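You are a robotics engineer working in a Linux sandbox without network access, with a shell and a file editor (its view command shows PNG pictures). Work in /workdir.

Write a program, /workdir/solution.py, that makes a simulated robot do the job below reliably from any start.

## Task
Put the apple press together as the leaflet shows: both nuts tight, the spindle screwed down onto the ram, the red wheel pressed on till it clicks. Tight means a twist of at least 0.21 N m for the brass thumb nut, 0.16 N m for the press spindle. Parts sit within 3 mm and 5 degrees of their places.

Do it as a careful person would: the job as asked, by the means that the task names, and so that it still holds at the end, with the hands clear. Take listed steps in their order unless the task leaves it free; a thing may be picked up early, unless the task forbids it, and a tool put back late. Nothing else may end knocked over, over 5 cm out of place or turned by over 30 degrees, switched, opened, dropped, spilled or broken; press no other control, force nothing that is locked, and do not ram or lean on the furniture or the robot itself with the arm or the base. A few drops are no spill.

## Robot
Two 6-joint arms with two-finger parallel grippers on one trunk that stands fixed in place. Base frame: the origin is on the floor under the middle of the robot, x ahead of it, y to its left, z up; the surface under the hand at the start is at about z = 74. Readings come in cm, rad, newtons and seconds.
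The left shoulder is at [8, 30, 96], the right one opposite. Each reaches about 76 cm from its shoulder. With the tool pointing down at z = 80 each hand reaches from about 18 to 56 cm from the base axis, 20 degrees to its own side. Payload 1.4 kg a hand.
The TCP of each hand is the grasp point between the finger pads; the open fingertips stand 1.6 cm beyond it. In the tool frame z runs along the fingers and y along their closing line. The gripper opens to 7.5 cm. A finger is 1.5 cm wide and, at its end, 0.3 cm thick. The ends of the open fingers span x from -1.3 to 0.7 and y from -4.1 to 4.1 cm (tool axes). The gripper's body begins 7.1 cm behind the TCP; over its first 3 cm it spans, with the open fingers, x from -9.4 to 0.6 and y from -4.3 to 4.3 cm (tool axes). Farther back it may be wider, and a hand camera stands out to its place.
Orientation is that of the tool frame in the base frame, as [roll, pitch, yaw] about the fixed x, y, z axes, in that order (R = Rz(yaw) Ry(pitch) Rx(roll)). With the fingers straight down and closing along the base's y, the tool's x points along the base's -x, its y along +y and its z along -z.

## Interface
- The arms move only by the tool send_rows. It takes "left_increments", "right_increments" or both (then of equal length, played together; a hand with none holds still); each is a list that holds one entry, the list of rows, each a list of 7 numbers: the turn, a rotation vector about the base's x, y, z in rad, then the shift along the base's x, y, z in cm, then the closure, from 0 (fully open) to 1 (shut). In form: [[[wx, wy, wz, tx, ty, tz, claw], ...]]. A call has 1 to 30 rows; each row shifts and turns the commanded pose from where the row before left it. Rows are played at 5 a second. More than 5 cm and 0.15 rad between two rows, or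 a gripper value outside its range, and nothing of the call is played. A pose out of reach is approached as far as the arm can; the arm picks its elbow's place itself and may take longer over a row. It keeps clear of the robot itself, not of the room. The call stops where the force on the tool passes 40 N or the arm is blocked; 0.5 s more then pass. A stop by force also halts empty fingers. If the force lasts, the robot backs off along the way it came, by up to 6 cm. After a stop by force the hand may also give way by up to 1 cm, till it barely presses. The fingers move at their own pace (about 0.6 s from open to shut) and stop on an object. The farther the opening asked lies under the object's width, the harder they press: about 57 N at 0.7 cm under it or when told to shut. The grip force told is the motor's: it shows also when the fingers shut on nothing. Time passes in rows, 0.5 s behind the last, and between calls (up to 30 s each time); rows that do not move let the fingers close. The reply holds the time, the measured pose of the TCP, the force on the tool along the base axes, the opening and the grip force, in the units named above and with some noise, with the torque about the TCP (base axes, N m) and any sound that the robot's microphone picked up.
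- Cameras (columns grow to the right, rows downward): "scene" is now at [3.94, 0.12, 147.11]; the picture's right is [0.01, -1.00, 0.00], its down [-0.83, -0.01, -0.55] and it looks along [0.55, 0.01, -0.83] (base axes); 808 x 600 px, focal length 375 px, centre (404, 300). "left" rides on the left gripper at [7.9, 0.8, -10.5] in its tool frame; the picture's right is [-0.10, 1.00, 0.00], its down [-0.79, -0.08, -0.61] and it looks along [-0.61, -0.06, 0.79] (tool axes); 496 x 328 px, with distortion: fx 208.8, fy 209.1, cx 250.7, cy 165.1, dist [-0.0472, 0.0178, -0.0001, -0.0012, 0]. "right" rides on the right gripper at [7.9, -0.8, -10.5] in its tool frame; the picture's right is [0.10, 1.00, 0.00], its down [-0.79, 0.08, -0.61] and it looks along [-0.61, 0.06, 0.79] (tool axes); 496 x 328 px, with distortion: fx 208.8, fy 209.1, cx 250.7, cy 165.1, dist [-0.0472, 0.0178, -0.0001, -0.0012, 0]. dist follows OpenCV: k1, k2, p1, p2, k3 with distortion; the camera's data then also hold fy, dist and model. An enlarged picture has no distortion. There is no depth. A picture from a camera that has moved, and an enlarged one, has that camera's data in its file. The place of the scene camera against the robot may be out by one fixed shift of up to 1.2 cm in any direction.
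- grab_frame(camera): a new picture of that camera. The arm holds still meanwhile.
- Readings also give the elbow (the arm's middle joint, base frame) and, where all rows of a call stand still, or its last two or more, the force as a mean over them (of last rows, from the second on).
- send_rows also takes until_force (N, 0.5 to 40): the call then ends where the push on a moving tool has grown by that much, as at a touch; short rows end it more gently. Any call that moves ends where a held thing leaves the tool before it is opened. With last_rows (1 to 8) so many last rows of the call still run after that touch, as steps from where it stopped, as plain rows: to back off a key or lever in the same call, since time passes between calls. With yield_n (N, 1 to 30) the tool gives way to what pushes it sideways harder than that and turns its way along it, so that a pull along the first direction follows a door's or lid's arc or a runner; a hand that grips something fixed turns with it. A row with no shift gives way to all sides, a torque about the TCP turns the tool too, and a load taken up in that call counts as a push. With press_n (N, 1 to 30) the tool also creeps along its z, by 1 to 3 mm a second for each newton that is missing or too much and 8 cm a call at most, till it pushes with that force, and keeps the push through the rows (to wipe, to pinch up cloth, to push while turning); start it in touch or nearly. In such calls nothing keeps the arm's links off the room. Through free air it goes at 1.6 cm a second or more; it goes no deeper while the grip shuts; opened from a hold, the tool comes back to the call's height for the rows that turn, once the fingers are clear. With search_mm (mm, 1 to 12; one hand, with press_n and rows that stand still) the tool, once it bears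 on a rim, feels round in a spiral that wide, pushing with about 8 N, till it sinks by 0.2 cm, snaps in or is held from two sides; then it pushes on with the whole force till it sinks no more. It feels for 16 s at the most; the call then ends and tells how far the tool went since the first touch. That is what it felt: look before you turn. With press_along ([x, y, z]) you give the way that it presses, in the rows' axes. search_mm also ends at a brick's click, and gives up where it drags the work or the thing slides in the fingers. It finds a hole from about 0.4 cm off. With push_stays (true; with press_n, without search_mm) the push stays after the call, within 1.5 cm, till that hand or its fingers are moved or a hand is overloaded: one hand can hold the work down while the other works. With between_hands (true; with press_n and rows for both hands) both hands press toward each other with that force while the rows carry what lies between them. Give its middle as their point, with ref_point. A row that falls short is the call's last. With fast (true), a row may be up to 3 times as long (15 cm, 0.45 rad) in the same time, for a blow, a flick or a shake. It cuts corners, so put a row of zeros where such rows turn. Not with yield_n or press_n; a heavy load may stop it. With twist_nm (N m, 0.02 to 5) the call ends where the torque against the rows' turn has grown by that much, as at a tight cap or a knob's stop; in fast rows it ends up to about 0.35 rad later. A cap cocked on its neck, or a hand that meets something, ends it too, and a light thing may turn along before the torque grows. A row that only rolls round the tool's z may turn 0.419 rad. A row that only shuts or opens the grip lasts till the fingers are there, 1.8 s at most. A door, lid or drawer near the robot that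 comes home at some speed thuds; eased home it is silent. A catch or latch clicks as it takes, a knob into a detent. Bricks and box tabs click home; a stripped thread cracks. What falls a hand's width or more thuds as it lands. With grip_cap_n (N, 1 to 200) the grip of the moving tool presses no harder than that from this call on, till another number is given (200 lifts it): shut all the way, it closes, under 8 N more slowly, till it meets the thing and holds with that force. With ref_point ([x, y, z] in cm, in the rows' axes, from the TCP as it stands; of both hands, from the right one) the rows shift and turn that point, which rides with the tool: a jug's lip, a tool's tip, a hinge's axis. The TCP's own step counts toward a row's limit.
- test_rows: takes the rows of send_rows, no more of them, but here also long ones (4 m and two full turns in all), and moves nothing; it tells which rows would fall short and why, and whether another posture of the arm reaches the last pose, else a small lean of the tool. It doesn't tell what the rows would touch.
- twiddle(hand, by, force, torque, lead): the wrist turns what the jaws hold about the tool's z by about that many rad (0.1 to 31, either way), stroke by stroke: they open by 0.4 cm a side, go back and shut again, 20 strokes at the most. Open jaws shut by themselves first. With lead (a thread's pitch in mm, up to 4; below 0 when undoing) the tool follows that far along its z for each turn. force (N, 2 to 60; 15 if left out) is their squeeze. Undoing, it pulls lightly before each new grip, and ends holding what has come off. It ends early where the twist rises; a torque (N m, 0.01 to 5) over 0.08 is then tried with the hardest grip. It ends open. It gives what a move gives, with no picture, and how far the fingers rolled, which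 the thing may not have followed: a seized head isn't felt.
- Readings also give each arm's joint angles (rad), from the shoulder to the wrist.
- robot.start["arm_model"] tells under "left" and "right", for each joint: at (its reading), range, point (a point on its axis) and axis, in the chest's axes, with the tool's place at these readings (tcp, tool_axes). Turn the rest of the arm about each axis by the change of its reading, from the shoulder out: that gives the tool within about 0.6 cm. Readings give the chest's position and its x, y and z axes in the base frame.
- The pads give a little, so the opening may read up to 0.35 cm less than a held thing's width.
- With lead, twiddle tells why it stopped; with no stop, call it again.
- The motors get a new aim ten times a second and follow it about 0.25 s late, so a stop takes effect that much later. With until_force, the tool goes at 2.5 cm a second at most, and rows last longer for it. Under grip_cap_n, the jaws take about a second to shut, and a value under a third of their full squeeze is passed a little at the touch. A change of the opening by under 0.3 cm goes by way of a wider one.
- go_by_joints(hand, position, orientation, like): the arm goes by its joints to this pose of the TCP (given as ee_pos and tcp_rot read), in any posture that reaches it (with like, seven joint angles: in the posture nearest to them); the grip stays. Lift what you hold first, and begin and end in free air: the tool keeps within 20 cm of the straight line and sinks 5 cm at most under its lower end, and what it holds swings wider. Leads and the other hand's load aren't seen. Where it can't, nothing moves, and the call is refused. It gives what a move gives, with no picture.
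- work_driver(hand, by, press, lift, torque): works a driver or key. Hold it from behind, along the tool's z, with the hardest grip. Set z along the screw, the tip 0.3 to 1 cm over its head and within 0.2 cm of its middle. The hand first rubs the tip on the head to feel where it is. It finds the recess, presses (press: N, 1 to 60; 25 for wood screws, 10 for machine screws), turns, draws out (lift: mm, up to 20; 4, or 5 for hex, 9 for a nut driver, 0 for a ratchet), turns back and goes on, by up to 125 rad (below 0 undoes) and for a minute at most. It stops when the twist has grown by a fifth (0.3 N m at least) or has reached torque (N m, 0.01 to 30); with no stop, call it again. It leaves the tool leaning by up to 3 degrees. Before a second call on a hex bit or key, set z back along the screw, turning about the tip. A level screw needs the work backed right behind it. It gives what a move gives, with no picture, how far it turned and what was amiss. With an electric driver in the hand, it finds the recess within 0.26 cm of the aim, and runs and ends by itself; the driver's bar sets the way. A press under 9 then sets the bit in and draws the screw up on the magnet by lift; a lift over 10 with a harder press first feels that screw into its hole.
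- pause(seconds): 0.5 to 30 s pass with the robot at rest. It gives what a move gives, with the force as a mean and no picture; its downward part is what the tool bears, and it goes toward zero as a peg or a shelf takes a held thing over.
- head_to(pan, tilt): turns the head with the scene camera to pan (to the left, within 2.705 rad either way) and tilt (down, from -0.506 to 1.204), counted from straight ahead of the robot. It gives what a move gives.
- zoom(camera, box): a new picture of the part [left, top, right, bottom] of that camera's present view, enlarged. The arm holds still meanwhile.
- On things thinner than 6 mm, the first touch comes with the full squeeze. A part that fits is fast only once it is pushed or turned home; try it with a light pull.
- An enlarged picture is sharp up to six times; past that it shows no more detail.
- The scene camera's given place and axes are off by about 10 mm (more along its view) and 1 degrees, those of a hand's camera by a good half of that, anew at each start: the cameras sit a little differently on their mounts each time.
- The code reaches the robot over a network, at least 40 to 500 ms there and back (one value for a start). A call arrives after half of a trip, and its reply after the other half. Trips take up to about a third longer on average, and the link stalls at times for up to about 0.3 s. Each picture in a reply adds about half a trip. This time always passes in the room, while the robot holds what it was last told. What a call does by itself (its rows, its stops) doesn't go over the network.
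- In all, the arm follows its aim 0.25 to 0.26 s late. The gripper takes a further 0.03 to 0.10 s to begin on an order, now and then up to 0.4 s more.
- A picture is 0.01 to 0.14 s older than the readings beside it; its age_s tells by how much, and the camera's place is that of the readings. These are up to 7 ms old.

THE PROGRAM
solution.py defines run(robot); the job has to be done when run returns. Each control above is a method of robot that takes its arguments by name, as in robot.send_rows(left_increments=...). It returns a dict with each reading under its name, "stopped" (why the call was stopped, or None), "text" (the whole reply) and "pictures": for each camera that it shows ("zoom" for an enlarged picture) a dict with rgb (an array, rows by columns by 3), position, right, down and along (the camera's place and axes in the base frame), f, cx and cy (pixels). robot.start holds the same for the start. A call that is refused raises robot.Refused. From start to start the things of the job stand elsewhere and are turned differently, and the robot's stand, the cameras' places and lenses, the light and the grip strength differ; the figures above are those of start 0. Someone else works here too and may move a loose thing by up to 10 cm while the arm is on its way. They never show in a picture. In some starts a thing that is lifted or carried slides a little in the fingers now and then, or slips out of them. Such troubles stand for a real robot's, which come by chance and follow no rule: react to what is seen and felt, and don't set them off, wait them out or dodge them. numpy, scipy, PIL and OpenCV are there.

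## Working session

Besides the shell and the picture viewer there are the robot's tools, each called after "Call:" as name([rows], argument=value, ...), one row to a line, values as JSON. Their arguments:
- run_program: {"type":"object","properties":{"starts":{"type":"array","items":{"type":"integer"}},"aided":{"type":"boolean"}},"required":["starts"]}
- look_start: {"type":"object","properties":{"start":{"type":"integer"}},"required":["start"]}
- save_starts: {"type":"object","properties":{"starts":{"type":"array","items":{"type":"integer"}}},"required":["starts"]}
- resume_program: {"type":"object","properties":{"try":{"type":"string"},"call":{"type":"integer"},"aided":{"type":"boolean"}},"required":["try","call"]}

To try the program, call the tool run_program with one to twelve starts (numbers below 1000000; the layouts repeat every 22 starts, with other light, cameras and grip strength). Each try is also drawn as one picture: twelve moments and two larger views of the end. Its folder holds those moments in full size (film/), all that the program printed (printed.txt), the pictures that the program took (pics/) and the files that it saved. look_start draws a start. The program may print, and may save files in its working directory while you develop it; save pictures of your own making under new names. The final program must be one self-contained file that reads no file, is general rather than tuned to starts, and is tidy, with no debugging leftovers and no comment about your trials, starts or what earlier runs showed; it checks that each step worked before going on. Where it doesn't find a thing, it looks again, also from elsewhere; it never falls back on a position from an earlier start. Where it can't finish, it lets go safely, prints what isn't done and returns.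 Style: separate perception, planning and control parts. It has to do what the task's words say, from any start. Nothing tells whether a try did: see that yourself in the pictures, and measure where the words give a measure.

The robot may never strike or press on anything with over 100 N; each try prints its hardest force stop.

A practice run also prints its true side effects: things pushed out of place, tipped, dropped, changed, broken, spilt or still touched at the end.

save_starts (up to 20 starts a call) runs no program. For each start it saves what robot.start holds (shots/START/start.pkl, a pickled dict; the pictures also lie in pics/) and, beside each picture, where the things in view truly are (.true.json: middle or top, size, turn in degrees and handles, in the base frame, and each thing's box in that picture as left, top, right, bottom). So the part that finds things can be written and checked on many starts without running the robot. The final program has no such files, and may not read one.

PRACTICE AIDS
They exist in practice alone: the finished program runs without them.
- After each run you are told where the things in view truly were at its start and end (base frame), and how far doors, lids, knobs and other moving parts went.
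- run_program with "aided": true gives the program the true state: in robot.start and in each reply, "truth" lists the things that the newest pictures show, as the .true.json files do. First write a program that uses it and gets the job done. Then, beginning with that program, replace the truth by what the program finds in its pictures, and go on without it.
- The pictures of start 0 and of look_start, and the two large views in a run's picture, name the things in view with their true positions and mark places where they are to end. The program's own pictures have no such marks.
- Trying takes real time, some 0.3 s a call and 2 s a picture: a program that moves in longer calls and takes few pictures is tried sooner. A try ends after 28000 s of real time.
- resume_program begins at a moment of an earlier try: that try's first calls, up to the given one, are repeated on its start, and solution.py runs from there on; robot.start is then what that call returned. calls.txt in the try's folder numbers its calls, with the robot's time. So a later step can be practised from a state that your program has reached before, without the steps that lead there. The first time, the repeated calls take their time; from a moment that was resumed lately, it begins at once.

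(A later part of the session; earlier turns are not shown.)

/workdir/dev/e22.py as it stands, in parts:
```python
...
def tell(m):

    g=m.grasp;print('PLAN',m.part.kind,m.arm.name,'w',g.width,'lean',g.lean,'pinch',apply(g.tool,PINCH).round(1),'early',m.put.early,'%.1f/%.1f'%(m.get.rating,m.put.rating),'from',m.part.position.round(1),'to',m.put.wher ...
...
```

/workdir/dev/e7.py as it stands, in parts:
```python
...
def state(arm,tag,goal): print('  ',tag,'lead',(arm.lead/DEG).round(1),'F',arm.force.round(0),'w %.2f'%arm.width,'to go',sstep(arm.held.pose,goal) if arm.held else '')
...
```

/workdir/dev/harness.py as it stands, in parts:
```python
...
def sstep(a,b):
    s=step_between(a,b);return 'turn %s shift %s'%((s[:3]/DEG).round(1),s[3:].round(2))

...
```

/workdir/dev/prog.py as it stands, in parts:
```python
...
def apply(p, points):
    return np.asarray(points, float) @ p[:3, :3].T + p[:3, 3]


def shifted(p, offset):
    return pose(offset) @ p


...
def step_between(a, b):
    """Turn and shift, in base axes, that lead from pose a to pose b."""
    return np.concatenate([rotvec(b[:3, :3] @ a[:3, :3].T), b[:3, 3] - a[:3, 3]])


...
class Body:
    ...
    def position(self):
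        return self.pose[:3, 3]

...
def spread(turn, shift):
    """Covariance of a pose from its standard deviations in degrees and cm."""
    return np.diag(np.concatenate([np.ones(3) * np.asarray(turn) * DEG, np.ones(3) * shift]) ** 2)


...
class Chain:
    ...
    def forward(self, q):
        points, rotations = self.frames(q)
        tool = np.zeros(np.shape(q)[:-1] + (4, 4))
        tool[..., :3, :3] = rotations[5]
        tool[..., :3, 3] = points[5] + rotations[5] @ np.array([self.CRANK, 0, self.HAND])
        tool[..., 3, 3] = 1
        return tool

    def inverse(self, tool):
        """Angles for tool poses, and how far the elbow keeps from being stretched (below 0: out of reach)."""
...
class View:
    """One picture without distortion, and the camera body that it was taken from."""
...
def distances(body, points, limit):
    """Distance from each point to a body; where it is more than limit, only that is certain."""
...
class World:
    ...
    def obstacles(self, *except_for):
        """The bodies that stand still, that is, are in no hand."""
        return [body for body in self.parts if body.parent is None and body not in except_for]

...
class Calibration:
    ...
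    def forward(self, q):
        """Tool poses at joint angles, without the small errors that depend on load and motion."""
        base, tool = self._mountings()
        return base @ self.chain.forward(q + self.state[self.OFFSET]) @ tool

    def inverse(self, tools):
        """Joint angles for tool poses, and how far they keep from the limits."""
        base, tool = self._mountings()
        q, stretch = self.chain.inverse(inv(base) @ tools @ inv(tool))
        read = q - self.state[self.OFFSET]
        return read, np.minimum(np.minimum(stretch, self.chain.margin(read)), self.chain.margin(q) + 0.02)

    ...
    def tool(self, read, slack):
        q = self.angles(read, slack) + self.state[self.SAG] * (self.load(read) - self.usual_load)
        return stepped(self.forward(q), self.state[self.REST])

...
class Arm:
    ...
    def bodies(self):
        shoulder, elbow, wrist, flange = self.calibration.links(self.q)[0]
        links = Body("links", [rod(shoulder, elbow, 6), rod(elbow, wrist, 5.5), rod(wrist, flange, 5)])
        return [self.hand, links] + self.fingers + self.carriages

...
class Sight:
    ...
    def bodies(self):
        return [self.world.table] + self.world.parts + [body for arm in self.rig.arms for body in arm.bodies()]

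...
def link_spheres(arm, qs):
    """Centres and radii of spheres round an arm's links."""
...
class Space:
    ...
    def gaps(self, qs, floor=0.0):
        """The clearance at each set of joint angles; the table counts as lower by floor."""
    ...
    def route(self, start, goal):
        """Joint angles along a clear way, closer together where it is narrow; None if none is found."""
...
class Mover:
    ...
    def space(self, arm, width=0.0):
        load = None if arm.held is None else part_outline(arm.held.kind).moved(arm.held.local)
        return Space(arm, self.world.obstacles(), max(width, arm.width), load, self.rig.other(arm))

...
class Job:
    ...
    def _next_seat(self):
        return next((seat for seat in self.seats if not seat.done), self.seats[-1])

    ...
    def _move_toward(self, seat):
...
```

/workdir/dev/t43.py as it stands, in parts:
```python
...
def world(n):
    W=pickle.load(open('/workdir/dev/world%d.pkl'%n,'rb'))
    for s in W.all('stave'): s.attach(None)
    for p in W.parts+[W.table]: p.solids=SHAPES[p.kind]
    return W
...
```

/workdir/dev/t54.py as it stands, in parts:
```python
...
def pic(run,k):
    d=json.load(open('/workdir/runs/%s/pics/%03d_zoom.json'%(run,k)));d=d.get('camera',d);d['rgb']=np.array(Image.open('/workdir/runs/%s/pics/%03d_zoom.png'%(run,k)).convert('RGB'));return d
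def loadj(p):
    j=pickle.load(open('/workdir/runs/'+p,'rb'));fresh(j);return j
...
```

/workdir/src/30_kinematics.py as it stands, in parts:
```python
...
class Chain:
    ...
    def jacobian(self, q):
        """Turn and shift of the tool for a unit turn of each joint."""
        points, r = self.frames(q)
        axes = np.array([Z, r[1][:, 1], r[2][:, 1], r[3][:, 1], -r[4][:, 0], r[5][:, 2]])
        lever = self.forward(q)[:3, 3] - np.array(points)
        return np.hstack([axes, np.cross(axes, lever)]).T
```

View /workdir/v/a.png

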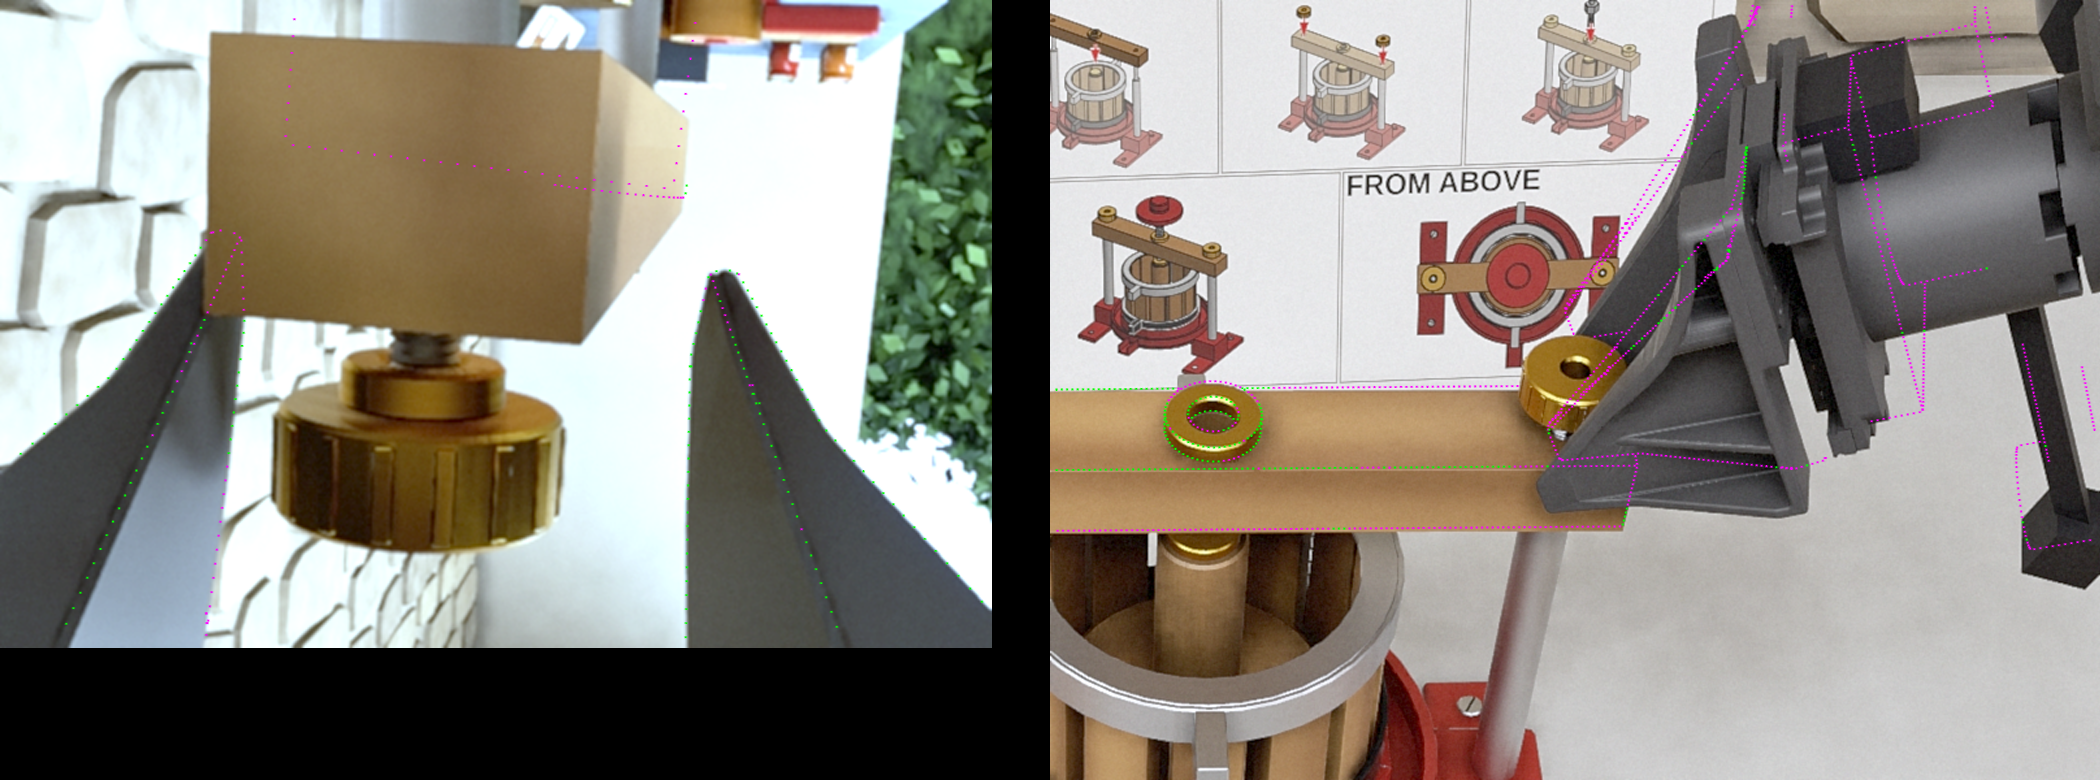

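```bash
cd /workdir/dev; cat ../src/30_kinematics.py; cat > t60.py <<'E'
from t54 import *
for s in (23,24,25,26,29,30):
    j=loadj('047_start8/s%02d.pkl'%s);a=j.rig.right
    print(np.array(a.joints)/DEG,a.read/DEG,a.aim/DEG)
print(a.chain.low/DEG,a.chain.high/DEG)
j=loadj('047_start8/s24.pkl');a=j.rig.right
v=View(pic('047_start8',1068),a.camera);h=View(pic('047_start8',1069),j.sight.head)
T=a.pose;a.hand.cov=spread(4,1.5)
best=[]
for d in np.arange(-8,8,1.):
  for jn in range(6):
    a.hand.local=a.calibration.tool(a.read+np.eye(6)[jn]*d*DEG,a.slack);a.hand.cov=spread(.5,.25)
    f=Fit([v,h],[j.world.one('beam'),j._next_seat().part]+a.fingers,j.sight.bodies(),[a.hand],passes=2)
    best.append((sum(f.support.values()),jn,d,np.linalg.solve(a.chain.jacobian(a.read+a.calibration.state[:6]),step_between(T,a.pose))/DEG))
for b in sorted(best,key=lambda b:-b[0])[:5]: print(b)
E
python3 t60.py
```

```text
# =============================================================================
# Arm kinematics
# =============================================================================

class Chain:
    """Closed-form kinematics of one arm.

    The six angles are: azimuth, shoulder, elbow, wrist pitch, wrist yaw and
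    roll, each counted the same way for both arms.
    """

    SHOULDER_OUT, UPPER, FORE, FORE_BEND = 2.0, 26.4, 25.224, 0.2402
    WRIST, HAND, CRANK = 7.4, 16.63, 4.4

    def __init__(self, model, chest):
        self.origin = np.array([*model["point"][0][:2], model["point"][1][2]]) + chest
        azimuth_sign = np.sign(model["axis"][0][2])
        ranges = np.array(model["range"])[[0, 1, 3, 4, 5, 6]]
        ranges[0] = np.sort(ranges[0] * azimuth_sign)
        ranges[4] -= np.pi / 2
        self.low, self.high = ranges.T

    def frames(self, q):
        """Origins of the six joints and rotations of the links behind them."""
        q = np.asarray(q, float)

        def about(axis, angle):
            return rot(np.multiply.outer(angle, axis))

        r1 = about(Z, q[..., 0])
        r2 = r1 @ about(Y, q[..., 1])
        r3 = r2 @ about(Y, q[..., 2])
        r4 = r3 @ about(Y, q[..., 3])
        r5 = r4 @ about(-X, q[..., 4])
        r6 = r5 @ about(Z, q[..., 5])
        shoulder = self.origin + self.SHOULDER_OUT * r1[..., 0]
        elbow = shoulder + self.UPPER * r2[..., 2]
        wrist = elbow + r3 @ (self.FORE * np.array([-np.sin(self.FORE_BEND), 0, np.cos(self.FORE_BEND)]))
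        flange = wrist + self.WRIST * r4[..., 2]
        origin = np.broadcast_to(self.origin, shoulder.shape)
        return (origin, shoulder, elbow, wrist, flange, flange), (r1, r2, r3, r4, r5, r6)

    def forward(self, q):
        points, rotations = self.frames(q)
        tool = np.zeros(np.shape(q)[:-1] + (4, 4))
        tool[..., :3, :3] = rotations[5]
        tool[..., :3, 3] = points[5] + rotations[5] @ np.array([self.CRANK, 0, self.HAND])
        tool[..., 3, 3] = 1
        return tool

    def inverse(self, tool):
        """Angles for tool poses, and how far the elbow keeps from being stretched (below 0: out of reach)."""
        x, z = tool[..., :3, 0], tool[..., :3, 2]
        flange = tool[..., :3, 3] - self.CRANK * x - self.HAND * z - self.origin
        azimuth = np.arctan2(flange[..., 1], flange[..., 0])
        c, s = np.cos(azimuth), np.sin(azimuth)
        yaw = np.arcsin(np.clip(-s * z[..., 0] + c * z[..., 1], -1, 1))
        pitch = np.arctan2(c * z[..., 0] + s * z[..., 1], z[..., 2]) % (2 * np.pi)
        out = np.hypot(flange[..., 0], flange[..., 1]) - self.SHOULDER_OUT - self.WRIST * np.sin(pitch)
        up = flange[..., 2] - self.WRIST * np.cos(pitch)
        cosine = (out ** 2 + up ** 2 - self.UPPER ** 2 - self.FORE ** 2) / (2 * self.UPPER * self.FORE)
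        bend = np.arccos(np.clip(cosine, -1, 1))
        shoulder = np.arctan2(out, up) - np.arctan2(self.FORE * np.sin(bend), self.UPPER + self.FORE * np.cos(bend))
        elbow = bend + self.FORE_BEND
        x0 = np.stack([c * np.cos(pitch), s * np.cos(pitch), -np.sin(pitch)], -1)
        roll = np.arctan2(np.sum(np.cross(x0, x) * z, -1), np.sum(x0 * x, -1))
        q = np.stack([azimuth, shoulder, elbow, pitch - shoulder - elbow, yaw, roll], -1)
        return q, np.where(cosine < 1, 0.5 * (bend - 0.2), 0.9 - cosine)

    def margin(self, q):
        """How far joint angles keep from their limits."""
        return np.minimum(q - self.low, self.high - q).min(-1)

    def jacobian(self, q):
        """Turn and shift of the tool for a unit turn of each joint."""
        points, r = self.frames(q)
        axes = np.array([Z, r[1][:, 1], r[2][:, 1], r[3][:, 1], -r[4][:, 0], r[5][:, 2]])
        lever = self.forward(q)[:3, 3] - np.array(points)
        return np.hstack([axes, np.cross(axes, lever)]).T
[15.18 39.99  0.   49.68 45.09 90.01 -2.18] [15.18 40.21 49.42 45.23 -0.07 -2.13] [15.17 41.12 48.81 45.58 -0.18 -2.23]
[  1.38  51.68   0.    47.21  48.82  30.71 -61.19] [  1.46  51.6   47.45  48.72  59.3  -61.41] [  1.25  53.09  46.05  50.22  59.99 -61.48]
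[  1.49  51.39   0.    48.01  48.13  30.88 -61.02] [  1.54  51.5   47.87  48.34  59.13 -61.06] [  1.26  53.01  46.5   49.9   59.99 -61.5 ]
[  1.49  51.91   0.    47.21  48.7   30.71 -61.48] [  1.52  51.82  47.23  48.74  59.27 -61.44] [  1.24  53.14  46.61  49.57  60.05 -61.53]
[  1.49  52.83   0.    48.19  48.82  30.48 -61.88] [  1.5   53.01  47.88  49.    59.58 -61.91] [  1.29  53.13  47.37  48.82  60.04 -61.5 ]
[  1.38  58.21   0.    29.11  70.07  26.59 -62.8 ] [  1.43  58.63  28.3   70.57  63.42 -62.92] [  1.43  58.63  28.3   70.57  63.42 -62.92]
[-148.  -88.    2.  -88.  -88. -118.] [173. 118. 175.  88.  88. 118.]
(3.301848467461011, 2, np.float64(2.0), array([ 0.27, -1.02,  4.82, -2.19, -0.25,  0.16]))
(3.295062908335214, 2, np.float64(3.0), array([ 0.32, -0.95,  4.58, -1.98, -0.43,  1.09]))
(3.207075138878193, 2, np.float64(4.0), array([ 0.32, -0.94,  4.55, -1.94, -0.47,  1.26]))
(3.1281525908907093, 1, np.float64(2.0), array([-0.16,  1.36,  0.58,  2.15,  1.28, -2.87]))
(3.1113302905885325, 1, np.float64(5.0), array([ 0.65,  3.47,  4.48, -6.56,  0.7 ,  2.7 ]))
```

```bash
cd /workdir/dev; sed -n 405,416p ../runs/047_start8/calls.txt; cat > t61.py <<'E'
from t54 import *
j=loadj('047_start8/s11.pkl');a=j.rig.left
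print(a.q/DEG,a.held.position,a.force,a.torque,apply(a.pose,PINCH))
sp=j.mover.space(a)
print(sp.gaps(a.q[None]))
pts=apply(a.pose,sp.outline.points)
for b in j.world.obstacles():
    d=distances(b,pts,3)-sp.outline.radii
    L,r=link_spheres(a,a.q[None]);dl=distances(b,L[0],9)-r
    if min(d.min(),dl.min())<2: print(b.kind,b.position.round(1),d.min().round(2),sp.outline.points[d.argmin()].round(1),dl.min().round(2),dl.argmin())
j0=loadj('047_start8/s10.pkl');print(j0.rig.left.q/DEG)
E
python3 t61.py; ls ../runs/047_start8/film; cat ../runs/047_start8/printed.txt | tail
```

```text
405 663.5 s zoom
406 664.9 s send_rows
407 667.6 s send_rows
408 669.8 s send_rows
409 671.0 s send_rows
410 673.1 s send_rows
411 675.8 s send_rows
412 676.6 s go_by_joints
413 678.2 s send_rows
414 679.0 s send_rows
415 680.4 s send_rows
416 682.0 s send_rows
[-33.64  46.2   91.48 -25.81  26.14 -16.81] [58.07  1.92 78.55] [ 1.8  0.4 -1. ] [0.01 0.43 0.43] [59.56  2.35 86.7 ]
[-1.35]
press [60.  -3.7 74. ] -1.52 [ 8.2 -0.5  3. ] 5.0 2
stave [62.8  1.1 78. ] 0.96 [-1.3 -0.5  1.9] 10.48 1
stave [54.4 -3.8 77.9] 1.28 [-0.3 -3.2 -7.2] 5.6 0
[-33.17  53.09  56.46  22.99  25.41 -23.64]
00_0s.png
01_53s.png
02_117s.png
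03_198s.png
04_324s.png
05_503s.png
06_778s.png
07_960s.png
08_1186s.png
09_1462s.png
10_1797s.png
11_2102s.png
```

```bash
cd /workdir/dev; cat > t61.py <<'E'
from t54 import *
j=loadj('047_start8/s11.pkl');a=j.rig.left
j0=loadj('047_start8/s10.pkl');seat=j0._next_seat()
m=j0._move_toward(seat);tell(m);print(m.put.way,m.put.where.round(2),m.get.where.round(2))
loc=a.held.local
print(sstep(inv(m.grasp.tool),loc))
q0=a.calibration.inverse(shifted(m.get.where,5*Z)@inv(loc))[0];q1=a.calibration.inverse(shifted(m.put.where,m.put.way[-1])@inv(loc))[0]
sp=j.mover.space(a);print(q0/DEG,q1/DEG,sp.gaps(np.array([q0,q1])))
path=np.array(sp.route(q0,q1));print((a.calibration.forward(path)@loc)[:,:3,3],sp.gaps(path))
E
python3 t61.py
```

```text
PLAN stave left w 1.0 lean -80 pinch [0.  0.  8.2] early 0 -0.2/-0.2 from [60.1  1.8 77.8] to [60.   1.9 78. ] seat
[array([0. , 0. , 2.8]), array([-0.01,  1.2 ,  3.4 ]), array([-0.01,  1.2 , 11.5 ])] [[-0.01 -1.   -0.   59.98]
 [ 1.   -0.01 -0.    1.85]
 [ 0.   -0.    1.   78.  ]
 [ 0.    0.    0.    1.  ]] [[ 0.07 -1.    0.04 60.15]
 [ 1.    0.07 -0.    1.81]
 [ 0.    0.04  1.   77.81]
 [ 0.    0.    0.    1.  ]]
turn [ 0.  -0.2  0. ] shift [0.09 0.   0.09]
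[-34.8   44.48  91.96 -33.24  29.07  -9.21] [-35.35  36.88  90.24 -25.63  34.48  -9.37] [0.2  1.67]
[[60.18  1.95 83.76]
 [60.19  2.11 84.72]
 [60.18  2.27 85.68]
 [60.15  2.45 86.64]
 [60.11  2.64 87.6 ]
 [60.05  2.84 88.55]
 [59.97  3.05 89.5 ]] [0.3  0.41 0.53 0.66 0.81 1.17 1.67]
```

```bash
cd /workdir; cat src/20_solids.py; grep -n "def " src/10_geometry.py
```

```text
# =============================================================================
# Solids and bodies
# =============================================================================

RED, WOOD, BRASS, STEEL, BLACK, ROBOT, TABLE, ROOM = range(8)


class Solid:
    """A convex piece or a tube, in the frame of the body that it belongs to."""

    def __init__(self, material, low, high, at):
        self.material = material
        self.at = np.eye(4) if at is None else at
        self.from_body = inv(self.at)
        self.centre = apply(self.at, (np.asarray(low) + high) / 2)
        self.reach = np.linalg.norm(np.asarray(high) - low) / 2
        corners = apply(self.at, list(itertools.product(*zip(low, high))))
        self.low, self.high = corners.min(0), corners.max(0)


class Hull(Solid):
    """The convex hull of some corners; its edges may be bevelled."""

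    def __init__(self, material, corners, at=None, bevel=0.0):
        self.corners, self.bevel = np.array(corners, float), bevel
        super().__init__(material, self.corners.min(0), self.corners.max(0), at)
        planes = ConvexHull(self.corners).equations
        self.planes = planes[np.sort(np.unique(planes.round(5) + 0.0, axis=0, return_index=True)[1])]
        touches = np.abs(self.corners @ self.planes[:, :3].T + self.planes[:, 3]) < 1e-4
        self.sides = np.array([(i, j, *np.flatnonzero(touches[i] & touches[j])[:2])
                               for i, j in itertools.combinations(range(len(self.corners)), 2)
                               if np.sum(touches[i] & touches[j]) >= 2])

    def distance(self, points):
        return (apply(self.from_body, points) @ self.planes[:, :3].T + self.planes[:, 3]).max(-1)

    def hit(self, eye, rays):
        """Distance along each ray to the surface (inf for a miss) and the normal there."""
        normals = self.planes[:, :3] @ self.at[:3, :3].T
        height = self.planes[:, :3] @ apply(self.from_body, eye) + self.planes[:, 3]
        slope = rays @ normals.T
        t = -height / np.where(np.abs(slope) < 1e-9, 1e-9, slope)
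        entering = np.where(slope <= -1e-9, t, -np.inf)
        enter, leave = entering.max(1), np.where(slope > -1e-9, t, np.inf).min(1)
        return np.where((enter < leave) & (enter > 0), enter, np.inf), normals[entering.argmax(1)]

    def edges(self, eye, spacing):
        """Points along the sharp edges, the edges' directions, and the steps from there to the edges as they are seen."""
        starts, spans = self.corners[self.sides[:, 0]], self.corners[self.sides[:, 1]] - self.corners[self.sides[:, 0]]
        counts = (np.linalg.norm(spans, axis=1) / spacing + 0.3).astype(int)
        side = np.repeat(np.arange(len(counts)), counts)
        share = (np.cumsum(counts)[side] - np.arange(len(side)) - 0.5) / counts[side]
        points = apply(self.at, starts[side] + share[:, None] * spans[side])
        first, second = (self.planes[self.sides[side, k], :3] @ self.at[:3, :3].T for k in (2, 3))
        a, b = (np.sum(normal * (eye - points), 1, keepdims=True) for normal in (first, second))
        insets = -self.bevel * np.where(a * b > 0, (first + second) / 2, np.where(np.abs(a) > np.abs(b), first, second))
        return points, unit(spans[side]) @ self.at[:3, :3].T, insets


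class Tube(Solid):
    """A cylinder along z, with or without a bore."""

    def __init__(self, material, radius, bottom, top, bore=0.0, at=None):
        super().__init__(material, (-radius, -radius, bottom), (radius, radius, top), at)
        self.radius, self.bore, self.bottom, self.top = radius, bore, bottom, top
        self.reach = np.hypot(radius, (top - bottom) / 2)

    def distance(self, points):
        p = apply(self.from_body, points)
        r = np.hypot(p[..., 0], p[..., 1])
        side = np.maximum(r - self.radius, self.bore - r) if self.bore else r - self.radius
        ends = np.maximum(p[..., 2] - self.top, self.bottom - p[..., 2])
        return np.where((side > 0) & (ends > 0), np.hypot(side, ends), np.maximum(side, ends))

    def hit(self, eye, rays):
        eye, rays = apply(self.from_body, eye), rays @ self.at[:3, :3]
        above = eye[2] > self.top
        t = ((self.top if above else self.bottom) - eye[2]) / np.where(rays[:, 2] == 0, 1e-9, rays[:, 2])
        r = np.linalg.norm(eye[:2] + t[:, None] * rays[:, :2], axis=1)
        best = np.where((t > 0) & (r < self.radius) & (r >= self.bore), t, np.inf)
        normals = np.tile(Z if above else -Z, (len(rays), 1))
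        a, b = np.maximum(np.sum(rays[:, :2] ** 2, 1), 1e-12), rays[:, :2] @ eye[:2]
        for radius, sign in ((self.radius, 1), (self.bore, -1))[:2 if self.bore else 1]:
            square = b ** 2 - a * (eye[:2] @ eye[:2] - radius ** 2)
            t = (-b - sign * np.sqrt(np.maximum(square, 0))) / a
            p = eye + t[:, None] * rays
            nearer = (square > 0) & (t > 0) & (t < best) & (p[:, 2] > self.bottom) & (p[:, 2] < self.top)
            best[nearer] = t[nearer]
            normals[nearer] = sign * p[nearer] * (1, 1, 0) / radius
        return best, normals @ self.at[:3, :3].T

    def edges(self, eye, spacing):
        eye = apply(self.from_body, eye)
        points, tangents = [], []
        for radius in (self.radius, self.bore)[:2 if self.bore else 1]:
            ring = circle(1, max(8, int(2 * np.pi * radius / spacing)))
            for height in (self.bottom, self.top):
                points.append(radius * ring + height * Z)
                tangents.append(np.cross(Z, ring))
        count = int((self.top - self.bottom) / spacing + 0.3)
        away = np.hypot(eye[0], eye[1])
        for sign in (-1, 1) if away > self.radius and count else ():
            angle = np.arctan2(eye[1], eye[0]) + sign * np.arccos(self.radius / away)
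            heights = self.bottom + (np.arange(count) + 0.5) / count * (self.top - self.bottom)
            points.append(self.radius * heading(angle) + np.outer(heights, Z))
            tangents.append(np.tile(Z, (count, 1)))
        points = apply(self.at, np.vstack(points))
        return points, np.vstack(tangents) @ self.at[:3, :3].T, np.zeros_like(points)


def heading(angle):
    return np.stack([np.cos(angle), np.sin(angle), np.zeros_like(angle)], -1)


def circle(radius, count, start=0.0):
    return radius * heading(start + np.arange(count) * 2 * np.pi / count)


def prism(material, outline, bottom, top, at=None):
    return Hull(material, [(p[0], p[1], z) for z in (bottom, top) for p in outline], at)


def box(material, xs, ys, zs, at=None, bevel=0.0):
    return Hull(material, list(itertools.product(xs, ys, zs)), at, bevel)


def rod(a, b, radius):
    """A round bar of unknown colour from a to b."""
    along = unit(b - a)
    across = unit(np.cross(along, (0.31, 0.83, 0.46)))
    at = pose(a, np.column_stack([across, np.cross(along, across), along]))
    return Tube(ROOM, radius, -radius, np.linalg.norm(b - a) + radius, at=at)


class Body:
    """A rigid thing: its solids, its pose in its parent's frame and the covariance of that pose."""

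    def __init__(self, name, solids, local=None, parent=None, cov=None):
        self.name, self.solids, self.parent = name, solids, parent
        self.local = np.eye(4) if local is None else local
        self.cov = cov

    @property
    def pose(self):
        return self.local if self.parent is None else self.parent.pose @ self.local

    @property
    def position(self):
        return self.pose[:3, 3]

    def bounds(self):
        """Middle and half sizes of a box along the base's axes that holds the body."""
        low, high = np.min([s.low for s in self.solids], 0), np.max([s.high for s in self.solids], 0)
        return apply(self.pose, (low + high) / 2), np.abs(self.pose[:3, :3]) @ (high - low) / 2

    def lineage(self):
        return [self] + (self.parent.lineage() if self.parent else [])

    def attach(self, parent):
        """Hand the body over to another parent without moving it."""
        where = self.pose
        self.parent = parent
        self.local = where if parent is None else inv(parent.pose) @ where


def corners_of(body):
    middle, reach = body.bounds()
    return middle + reach * np.array(list(itertools.product((-1, 1), repeat=3)))


def spread(turn, shift):
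    """Covariance of a pose from its standard deviations in degrees and cm."""
    return np.diag(np.concatenate([np.ones(3) * np.asarray(turn) * DEG, np.ones(3) * shift]) ** 2)
20:def unit(v):
25:def rot(vector):
30:def rotvec(matrix):
34:def pose(position=(0, 0, 0), rotation=None):
42:def upright(x, y, z, yaw=0.0):
46:def inv(p):
50:def apply(p, points):
54:def shifted(p, offset):
58:def turned(p, vector, about):
64:def step_between(a, b):
69:def stepped(p, step):
73:def yaw_of(p):
77:def tilt_of(p):
81:def wrap(angle, period=2 * np.pi):
```

```bash
cd /workdir; awk '/== STEP 11 /,/== STEP 12 /' runs/047_start13/log.txt | cut -c1-230; awk '/== STEP 14 /,/== STEP 15 /' runs/047_start13/log.txt | cut -c1-230 | head -8;  awk '/== STEP 15 /,/== STEP 16 /' runs/047_start13/log.txt | cut -c1-230 | head -50
```

```text
== STEP 11 stave call 564 t 1028 real 07:56:18
PLAN stave right w 1.0 lean -70 pinch [0.  0.  8.9] early 0 -0.3/-0.2 from [34.6 33.4 74.6] to [52.3 -5.5 78. ] seat
   reach 0 turn [0.1 0.1 0.3] shift [-0.14  0.04  0.15] F [-2.3 -4.2 -0.8] w 2.2
 fix 180 r ok rack 0.99/159 stave 0.93/167 | hand turn [-0.  -0.1  0. ] shift [ 0.07 -0.04 -0.07] | turn [ 0.   0.  -1.1] shift [0.01 0.02 0.  ] 0.1s
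   reach 2 turn [ 0.2 -0.4 -0.1] shift [0.05 0.07 0.29] F [-0.5  0.1  2.2] w 2.2
   reach 3 turn [0.  0.  0.1] shift [-0.02  0.05  0.2 ] F [-0.9 -0.8  2.1] w 2.2
   closed 0.9 1.0
   reach 0 turn [ 0.2 -0.2 -0.3] shift [ 0.03 -0.23  0.22] F [-0.7 -0.2  2.6] w 0.9
 fix 182 r ok press 0.93/283 stave 0.85/61 | hand turn [-0.2  0.   0.1] shift [-0.02 -0.04  0.04] | turn [-0.1  1.5 -0.3] shift [ 0.18 -0.08 -0.32] 0.3s
   room [0.8  0.81] [1.07 0.68]
   reach 1 turn [ 0.3 -0.5 -0.3] shift [ 0.07 -0.08  0.27] F [0.3 0.1 2.1] w 0.9
 fix 184 r ok press 0.91/425 stave 0.90/65 | hand turn [-0.1 -0.   0.2] shift [-0.04 -0.06  0.04] | turn [-0.1  0.4 -0.2] shift [ 0.03 -0.08 -0.12] 0.3s
   room [0.8  0.81] [1.06 0.62]
   reach 5 turn [ 0.8 -0.5  0.2] shift [0.14 0.22 0.31] F [-1.4 -1.   2.2] w 0.9
 fix 186 r ok press 0.89/468 stave 0.88/63 | hand turn [-0.   0.  -0.1] shift [-0.   -0.08 -0.03] | turn [-0.1  0.4 -0.3] shift [ 0.01 -0.09 -0.21] 0.3s
   reach 5 turn [ 1.  -0.8  0.4] shift [0.21 0.32 0.35] F [-2.1 -0.1  1.7] w 0.9
 fix 188 r ok press 0.88/467 stave 0.90/65 | hand turn [-0.1  0.  -0. ] shift [-0.04 -0.02  0.  ] | turn [-0.1  0.5 -0.3] shift [ 0.04 -0.11 -0.12] 0.4s
   reach 5 turn [ 1.3 -1.   0.4] shift [0.27 0.41 0.63] F [-2.2 -1.9  2.6] w 0.9
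 fix 190 r ok press 0.89/479 stave 0.83/60 | hand turn [-0.   0.   0.1] shift [ 0.01 -0.04 -0.03] | turn [-0.1  0.3 -0.4] shift [ 0.03 -0.12 -0.08] 0.4s
 fix 192 r ok press 0.85/473 stave 0.79/57 | hand turn [-0.  0. -0.] shift [-0.03 -0.03 -0.04] | turn [-0.1  0.1 -0.5] shift [ 0.06 -0.13 -0.02] 0.4s
   before dip [0.24 0.39] [-0.48 -0.04  0.25] h -0.15
   after dip [0.12 0.55 0.24] [-0.22  0.25  0.6 ]
   reach 5 turn [ 1.  -0.6  0.4] shift [0.16 0.38 0.41] F [-0.8 -1.2  2.8] w 0.9
 fix 194 r ok press 0.87/443 stave 0.75/53 | hand turn [-0.1 -0.  -0. ] shift [-0.01 -0.04  0.04] | turn [-0.1  0.2 -0.5] shift [ 0.08 -0.13 -0.  ] 0.3s
   reach 5 turn [ 1.  -0.8  0.3] shift [0.18 0.31 0.35] F [-1.3 -0.1  2.6] w 0.9
 fix 196 r ok press 0.90/461 stave 0.89/65 | hand turn [-0.   0.   0.1] shift [-0.01 -0.02 -0.05] | turn [-0.1  0.3 -0.5] shift [ 0.06 -0.12 -0.06] 0.3s
   reach 5 turn [ 1.1 -0.8  0.3] shift [0.22 0.34 0.47] F [-3.4 -2.8  4.8] w 0.9
 fix 198 r ok press 0.89/453 stave 0.85/61 | hand turn [-0.  -0.1 -0. ] shift [-0.02 -0.04  0.04] | turn [-0.1  0.2 -0.5] shift [ 0.04 -0.13 -0.04] 0.3s
 fix 200 r ok press 0.87/443 stave 0.86/63 | hand turn [-0.1  0.1  0.1] shift [-0.05  0.03 -0.06] | turn [-0.1  0.2 -0.5] shift [ 0.03 -0.13 -0.03] 0.3s
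   before dip [0.19 0.44] [ 0.03 -0.51  0.5 ] h 0.18
   after dip [0.07 0.63 0.39] [ 0.47 -0.52  1.08]
   reach 5 turn [ 1.4 -1.1  0.3] shift [0.27 0.46 0.59] F [-1.1  0.2  2.1] w 0.9
 fix 202 r ok press 0.89/451 stave 0.85/62 | hand turn [-0.1 -0.1  0. ] shift [-0.   -0.03  0.07] | turn [-0.1  0.3 -0.5] shift [ 0.02 -0.14 -0.06] 0.3s
   reach 5 turn [ 1.6 -1.4  0.3] shift [0.3  0.45 0.73] F [-0.8  0.3  3.1] w 0.9
 fix 204 r ok press 0.87/472 stave 0.82/60 | hand turn [-0. -0.  0.] shift [ 0.   -0.02 -0.02] | turn [-0.1  0.2 -0.5] shift [ 0.02 -0.14 -0.05] 0.3s
   reach 5 turn [ 1.6 -1.2  0.4] shift [0.31 0.45 0.7 ] F [-1.4 -0.5  5.5] w 0.9
 fix 206 r ok press 0.88/460 stave 0.83/60 | hand turn [-0. -0.  0.] shift [-0.02 -0.03  0.02] | turn [-0.1  0.2 -0.5] shift [ 0.03 -0.13 -0.04] 0.3s
 fix 208 r ok press 0.88/459 stave 0.86/62 | hand turn [-0.1 -0.  -0. ] shift [-0.02 -0.06 -0.04] | turn [-0.1  0.1 -0.6] shift [ 0.02 -0.15 -0.03] 0.3s
   before dip [0.26 0.51] [-0.24 -0.53  0.47] h -0.13
   after dip [0.23 0.74 0.46] [ 0.15 -0.38  1.14]
   lowered [-0.72  0.53 -1.55] [0.62 2.24 1.8 ]
   lowered [-1.32  0.56 -1.54] [0.01 4.09 2.66]
   lowered [-1.87  0.54 -1.5 ] [-0.83  5.69  3.49]
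 fix 210 r ok press 0.93/420 stave 0.75/21 | hand turn [ 0.  -0.1  0.2] shift [ 0.01 -0.07 -0.01] | turn [2.3 0.6 0.7] shift [ 0.05 -0.22 -0.16] 0.3s
   INSPECT stave [2.33 0.62 0.72] [ 0.05 -0.22 -0.16]
== STEP 12 stave call 697 t 1295 real 07:59:55
== STEP 14 black hoop call 758 t 1394 real 08:01:22
 panorama 236
  there? stave [52.3 -5.8 77.8] 0.71/45 vis 0.52
  there? stave [52.4  5.7 77.9] 1.00/21 vis 0.41
PLAN black hoop left w 0.96 lean -35 pinch [8.4 0.  1.1] early 0.7 -0.6/-0.7 from [58.3 26.6 74. ] to [52.3  0.1 80. ] seat
   reach 0 turn [ 0.  -0.2 -0.3] shift [ 0.06 -0.19  0.23] F [-0.3  0.2  0.1] w 2.61
 fix 236 l ok rack 1.00/181 black hoop 0.98/825 | hand turn [-0.   0.1  0. ] shift [-0.01  0.    0.03] | turn [ 0.  0. -0.] shift [ 0.02  0.01 -0.  ] 0.1s
   reach 1 turn [-0.  -0.  -0.2] shift [ 0.   -0.12  0.02] F [ 1.9 -0.9  3.1] w 2.61
== STEP 15 flanged hoop call 795 t 1446 real 08:02:07
 panorama 248
  there? stave [49.5 -4.8 77.9] 0.70/54 vis 0.61
  there? stave [52.3 -5.8 77.8] 0.07/41 vis 0.45
  there? stave [52.4  5.7 77.9] 1.00/21 vis 0.41
  there? black hoop [52.1  0.  79.9] 0.89/167 vis 0.37
  search stave (array([52.3,  5.7, 78.1]), 1, 1.5, np.False_)
PLAN stave right w 1.0 lean -40 pinch [0.  0.  9.4] early 0.7 -0.4/-0.4 from [52.3  5.7 78.1] to [52.3 -5.5 78. ] seat
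   reach 0 turn [-0.2 -0.  -0. ] shift [-0.14 -0.04  0.02] F [ 0.8  0.  -0.9] w 2.2
 fix 248 r ok press 0.78/660 stave 0.96/97 | hand turn [-0.1  0.1 -0.1] shift [ 0.07 -0.08 -0.1 ] | turn [ 0.  -0.  -0.2] shift [-0.03 -0.01 -0.  ] 0.3s
   reach 0 turn [-0.1 -0.2 -0.2] shift [-0.24  0.03  0.13] F [ 0.8  0.  -0.9] w 2.2
   reach 4 turn [-0.   0.1 -0. ] shift [-0.03 -0.01  0.01] F [-3.7 -5.1 -0.2] w 2.2
   closed 0.9 1.0
   reach 0 turn [ 0.2 -0.5 -0.2] shift [0.04 0.   0.31] F [6.5 4.8 2.9] w 0.9
 fix 250 r ok press 0.84/476 stave 0.96/243 | hand turn [-0.   0.1  0.1] shift [-0.08  0.09  0.02] | turn [ 0.1  0.6 -0.5] shift [ 0.04 -0.08  0.18] 0.3s
   room [0.5  0.52] [1.77 0.37]
   reach 1 turn [-0.1  0.4 -0.3] shift [-0.14 -0.06 -0.2 ] F [1.7 1.8 3.3] w 0.9
 fix 252 r ok press 0.89/711 stave 0.97/195 | hand turn [-0.1 -0.1  0. ] shift [ 0.07 -0.04  0.  ] | turn [-0.1  0.4 -0.6] shift [ 0.04 -0.07 -0.  ] 0.4s
   room [0.5  0.53] [1.79 0.36]
   reach 3 turn [-0.1  0.3 -0. ] shift [ 0.    0.23 -0.12] F [-0.7 -0.4  1.5] w 0.9
 fix 254 r ok press 0.84/678 stave 0.88/106 | hand turn [ 0.1  0.1 -0.1] shift [ 0.   -0.02  0.  ] | turn [-0.2 -0.1 -0.6] shift [-0.03 -0.07  0.03] 0.4s
 fix 256 r ok press 0.85/711 stave 0.87/60 | hand turn [-0.1 -0.   0.1] shift [-0.03  0.05 -0.04] | turn [ 0.  -0.1 -0.5] shift [-0.02 -0.09  0.01] 0.4s
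   before dip [-0.04 -0.02] [-0.77  0.22  0.  ] h 0.93
   after dip [-0.49 -0.28 -0.8 ] [-0.78  0.25  0.  ]
   reach 1 turn [-0.4  0.3  0. ] shift [-0.24 -0.02 -0.09] F [-0.7 -0.2  1.7] w 0.9
 fix 258 r ok press 0.84/713 stave 0.86/55 | hand turn [-0.  -0.1  0. ] shift [-0.05  0.02  0.03] | turn [ 0.  -0.  -0.4] shift [ 0.   -0.07  0.  ] 0.4s
 fix 260 r ok press 0.84/718 stave 0.80/55 | hand turn [ 0.  -0.  -0.1] shift [ 0.02 -0.01  0.  ] | turn [ 0.1 -0.1 -0.4] shift [-0.02 -0.08  0.02] 0.4s
   before dip [ 0.02 -0.  ] [-0.67 -0.38 -0.08] h 0.86
   after dip [-0.03 -0.    0.18] [-0.04 -1.3  -0.09]
   reach 4 turn [ 0.1 -0.5 -0.2] shift [0.06 0.04 0.14] F [-0.9 -1.   1.3] w 0.9
 fix 262 r ok press 0.86/738 stave 0.82/65 | hand turn [-0.  0. -0.] shift [ 0.02 -0.03 -0.05] | turn [ 0.2 -0.2 -0.4] shift [-0.03 -0.1   0.03] 0.4s
   before dip [0.02 0.07] [ 0.29 -0.32 -0.11] h 0.61
   after dip [-0.06  0.07  0.19] [ 0.67 -0.92 -0.22]
   reach 3 turn [ 0.2 -0.6  0.1] shift [0.08 0.1  0.21] F [-3.5 -2.3 -0.5] w 0.9
 fix 264 r ok press 0.85/726 stave 0.87/71 | hand turn [ 0. -0. -0.] shift [-0.   -0.05  0.02] | turn [ 0.2 -1.4 -0.3] shift [-0.24 -0.09  0.21] 0.4s
 fix 266 r ok press 0.85/754 stave 0.84/64 | hand turn [-0.  0.  0.] shift [ 0.01 -0.   -0.02] | turn [ 0.3  0.2 -0.3] shift [ 0.03 -0.1  -0.01] 0.4s
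   before dip [0.03 0.03] [-0.8  -0.24  0.12] h 0.37
   after dip [-0.    0.04  0.24] [-0.51 -0.78  0.14]
   reach 3 turn [-0.4  0.1  0.1] shift [-0.2   0.06  0.09] F [1.  0.2 1.1] w 0.9
 fix 268 r ok press 0.86/760 stave 0.86/76 | hand turn [-0.   0.1  0. ] shift [-0.01  0.02 -0.01] | turn [ 0.3  0.2 -0.3] shift [ 0.04 -0.11 -0.03] 0.4s
 fix 270 r ok press 0.87/758 stave 0.93/126 | hand turn [-0.  -0.   0.1] shift [-0.01  0.01 -0.02] | turn [ 0.1 -0.3 -0.5] shift [-0.07 -0.09  0.05] 0.4s
   before dip [-0.2   0.07] [-2.55 -1.48  0.11] h 0.81
   after dip [-0.34  0.08  0.27] [-2.04 -2.29  0.2 ]
   reach 2 turn [-0.4 -0.2 -0.2] shift [-0.06  0.1   0.07] F [-0.7 -0.9  0.7] w 0.9
 fix 272 r ok press 0.85/759 stave 0.86/67 | hand turn [-0.   0.1 -0. ] shift [0.01 0.01 0.01] | turn [ 0.2  0.2 -0.4] shift [ 0.06 -0.09 -0.05] 0.4s
   before dip [ 0.02 -0.  ] [-0.46 -0.41 -0.04] h 0.74
   after dip [-0.27 -0.13  0.12] [-0.25 -0.94  0.03]
   reach 2 turn [-0.5 -0.2 -0. ] shift [-0.07  0.08  0.2 ] F [0.2 0.9 2.4] w 0.9
 fix 274 r ok press 0.85/736 stave 0.85/75 | hand turn [ 0.  -0.   0.1] shift [-0.06  0.08 -0.01] | turn [ 0.1  0.2 -0.3] shift [ 0.03 -0.09 -0.03] 0.4s
 fix 276 r ok press 0.86/759 stave 0.89/107 | hand turn [ 0.   0.1 -0. ] shift [ 0.03 -0.09 -0.02] | turn [ 0.1  0.  -0.5] shift [-0.01 -0.09  0.01] 0.4s
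```

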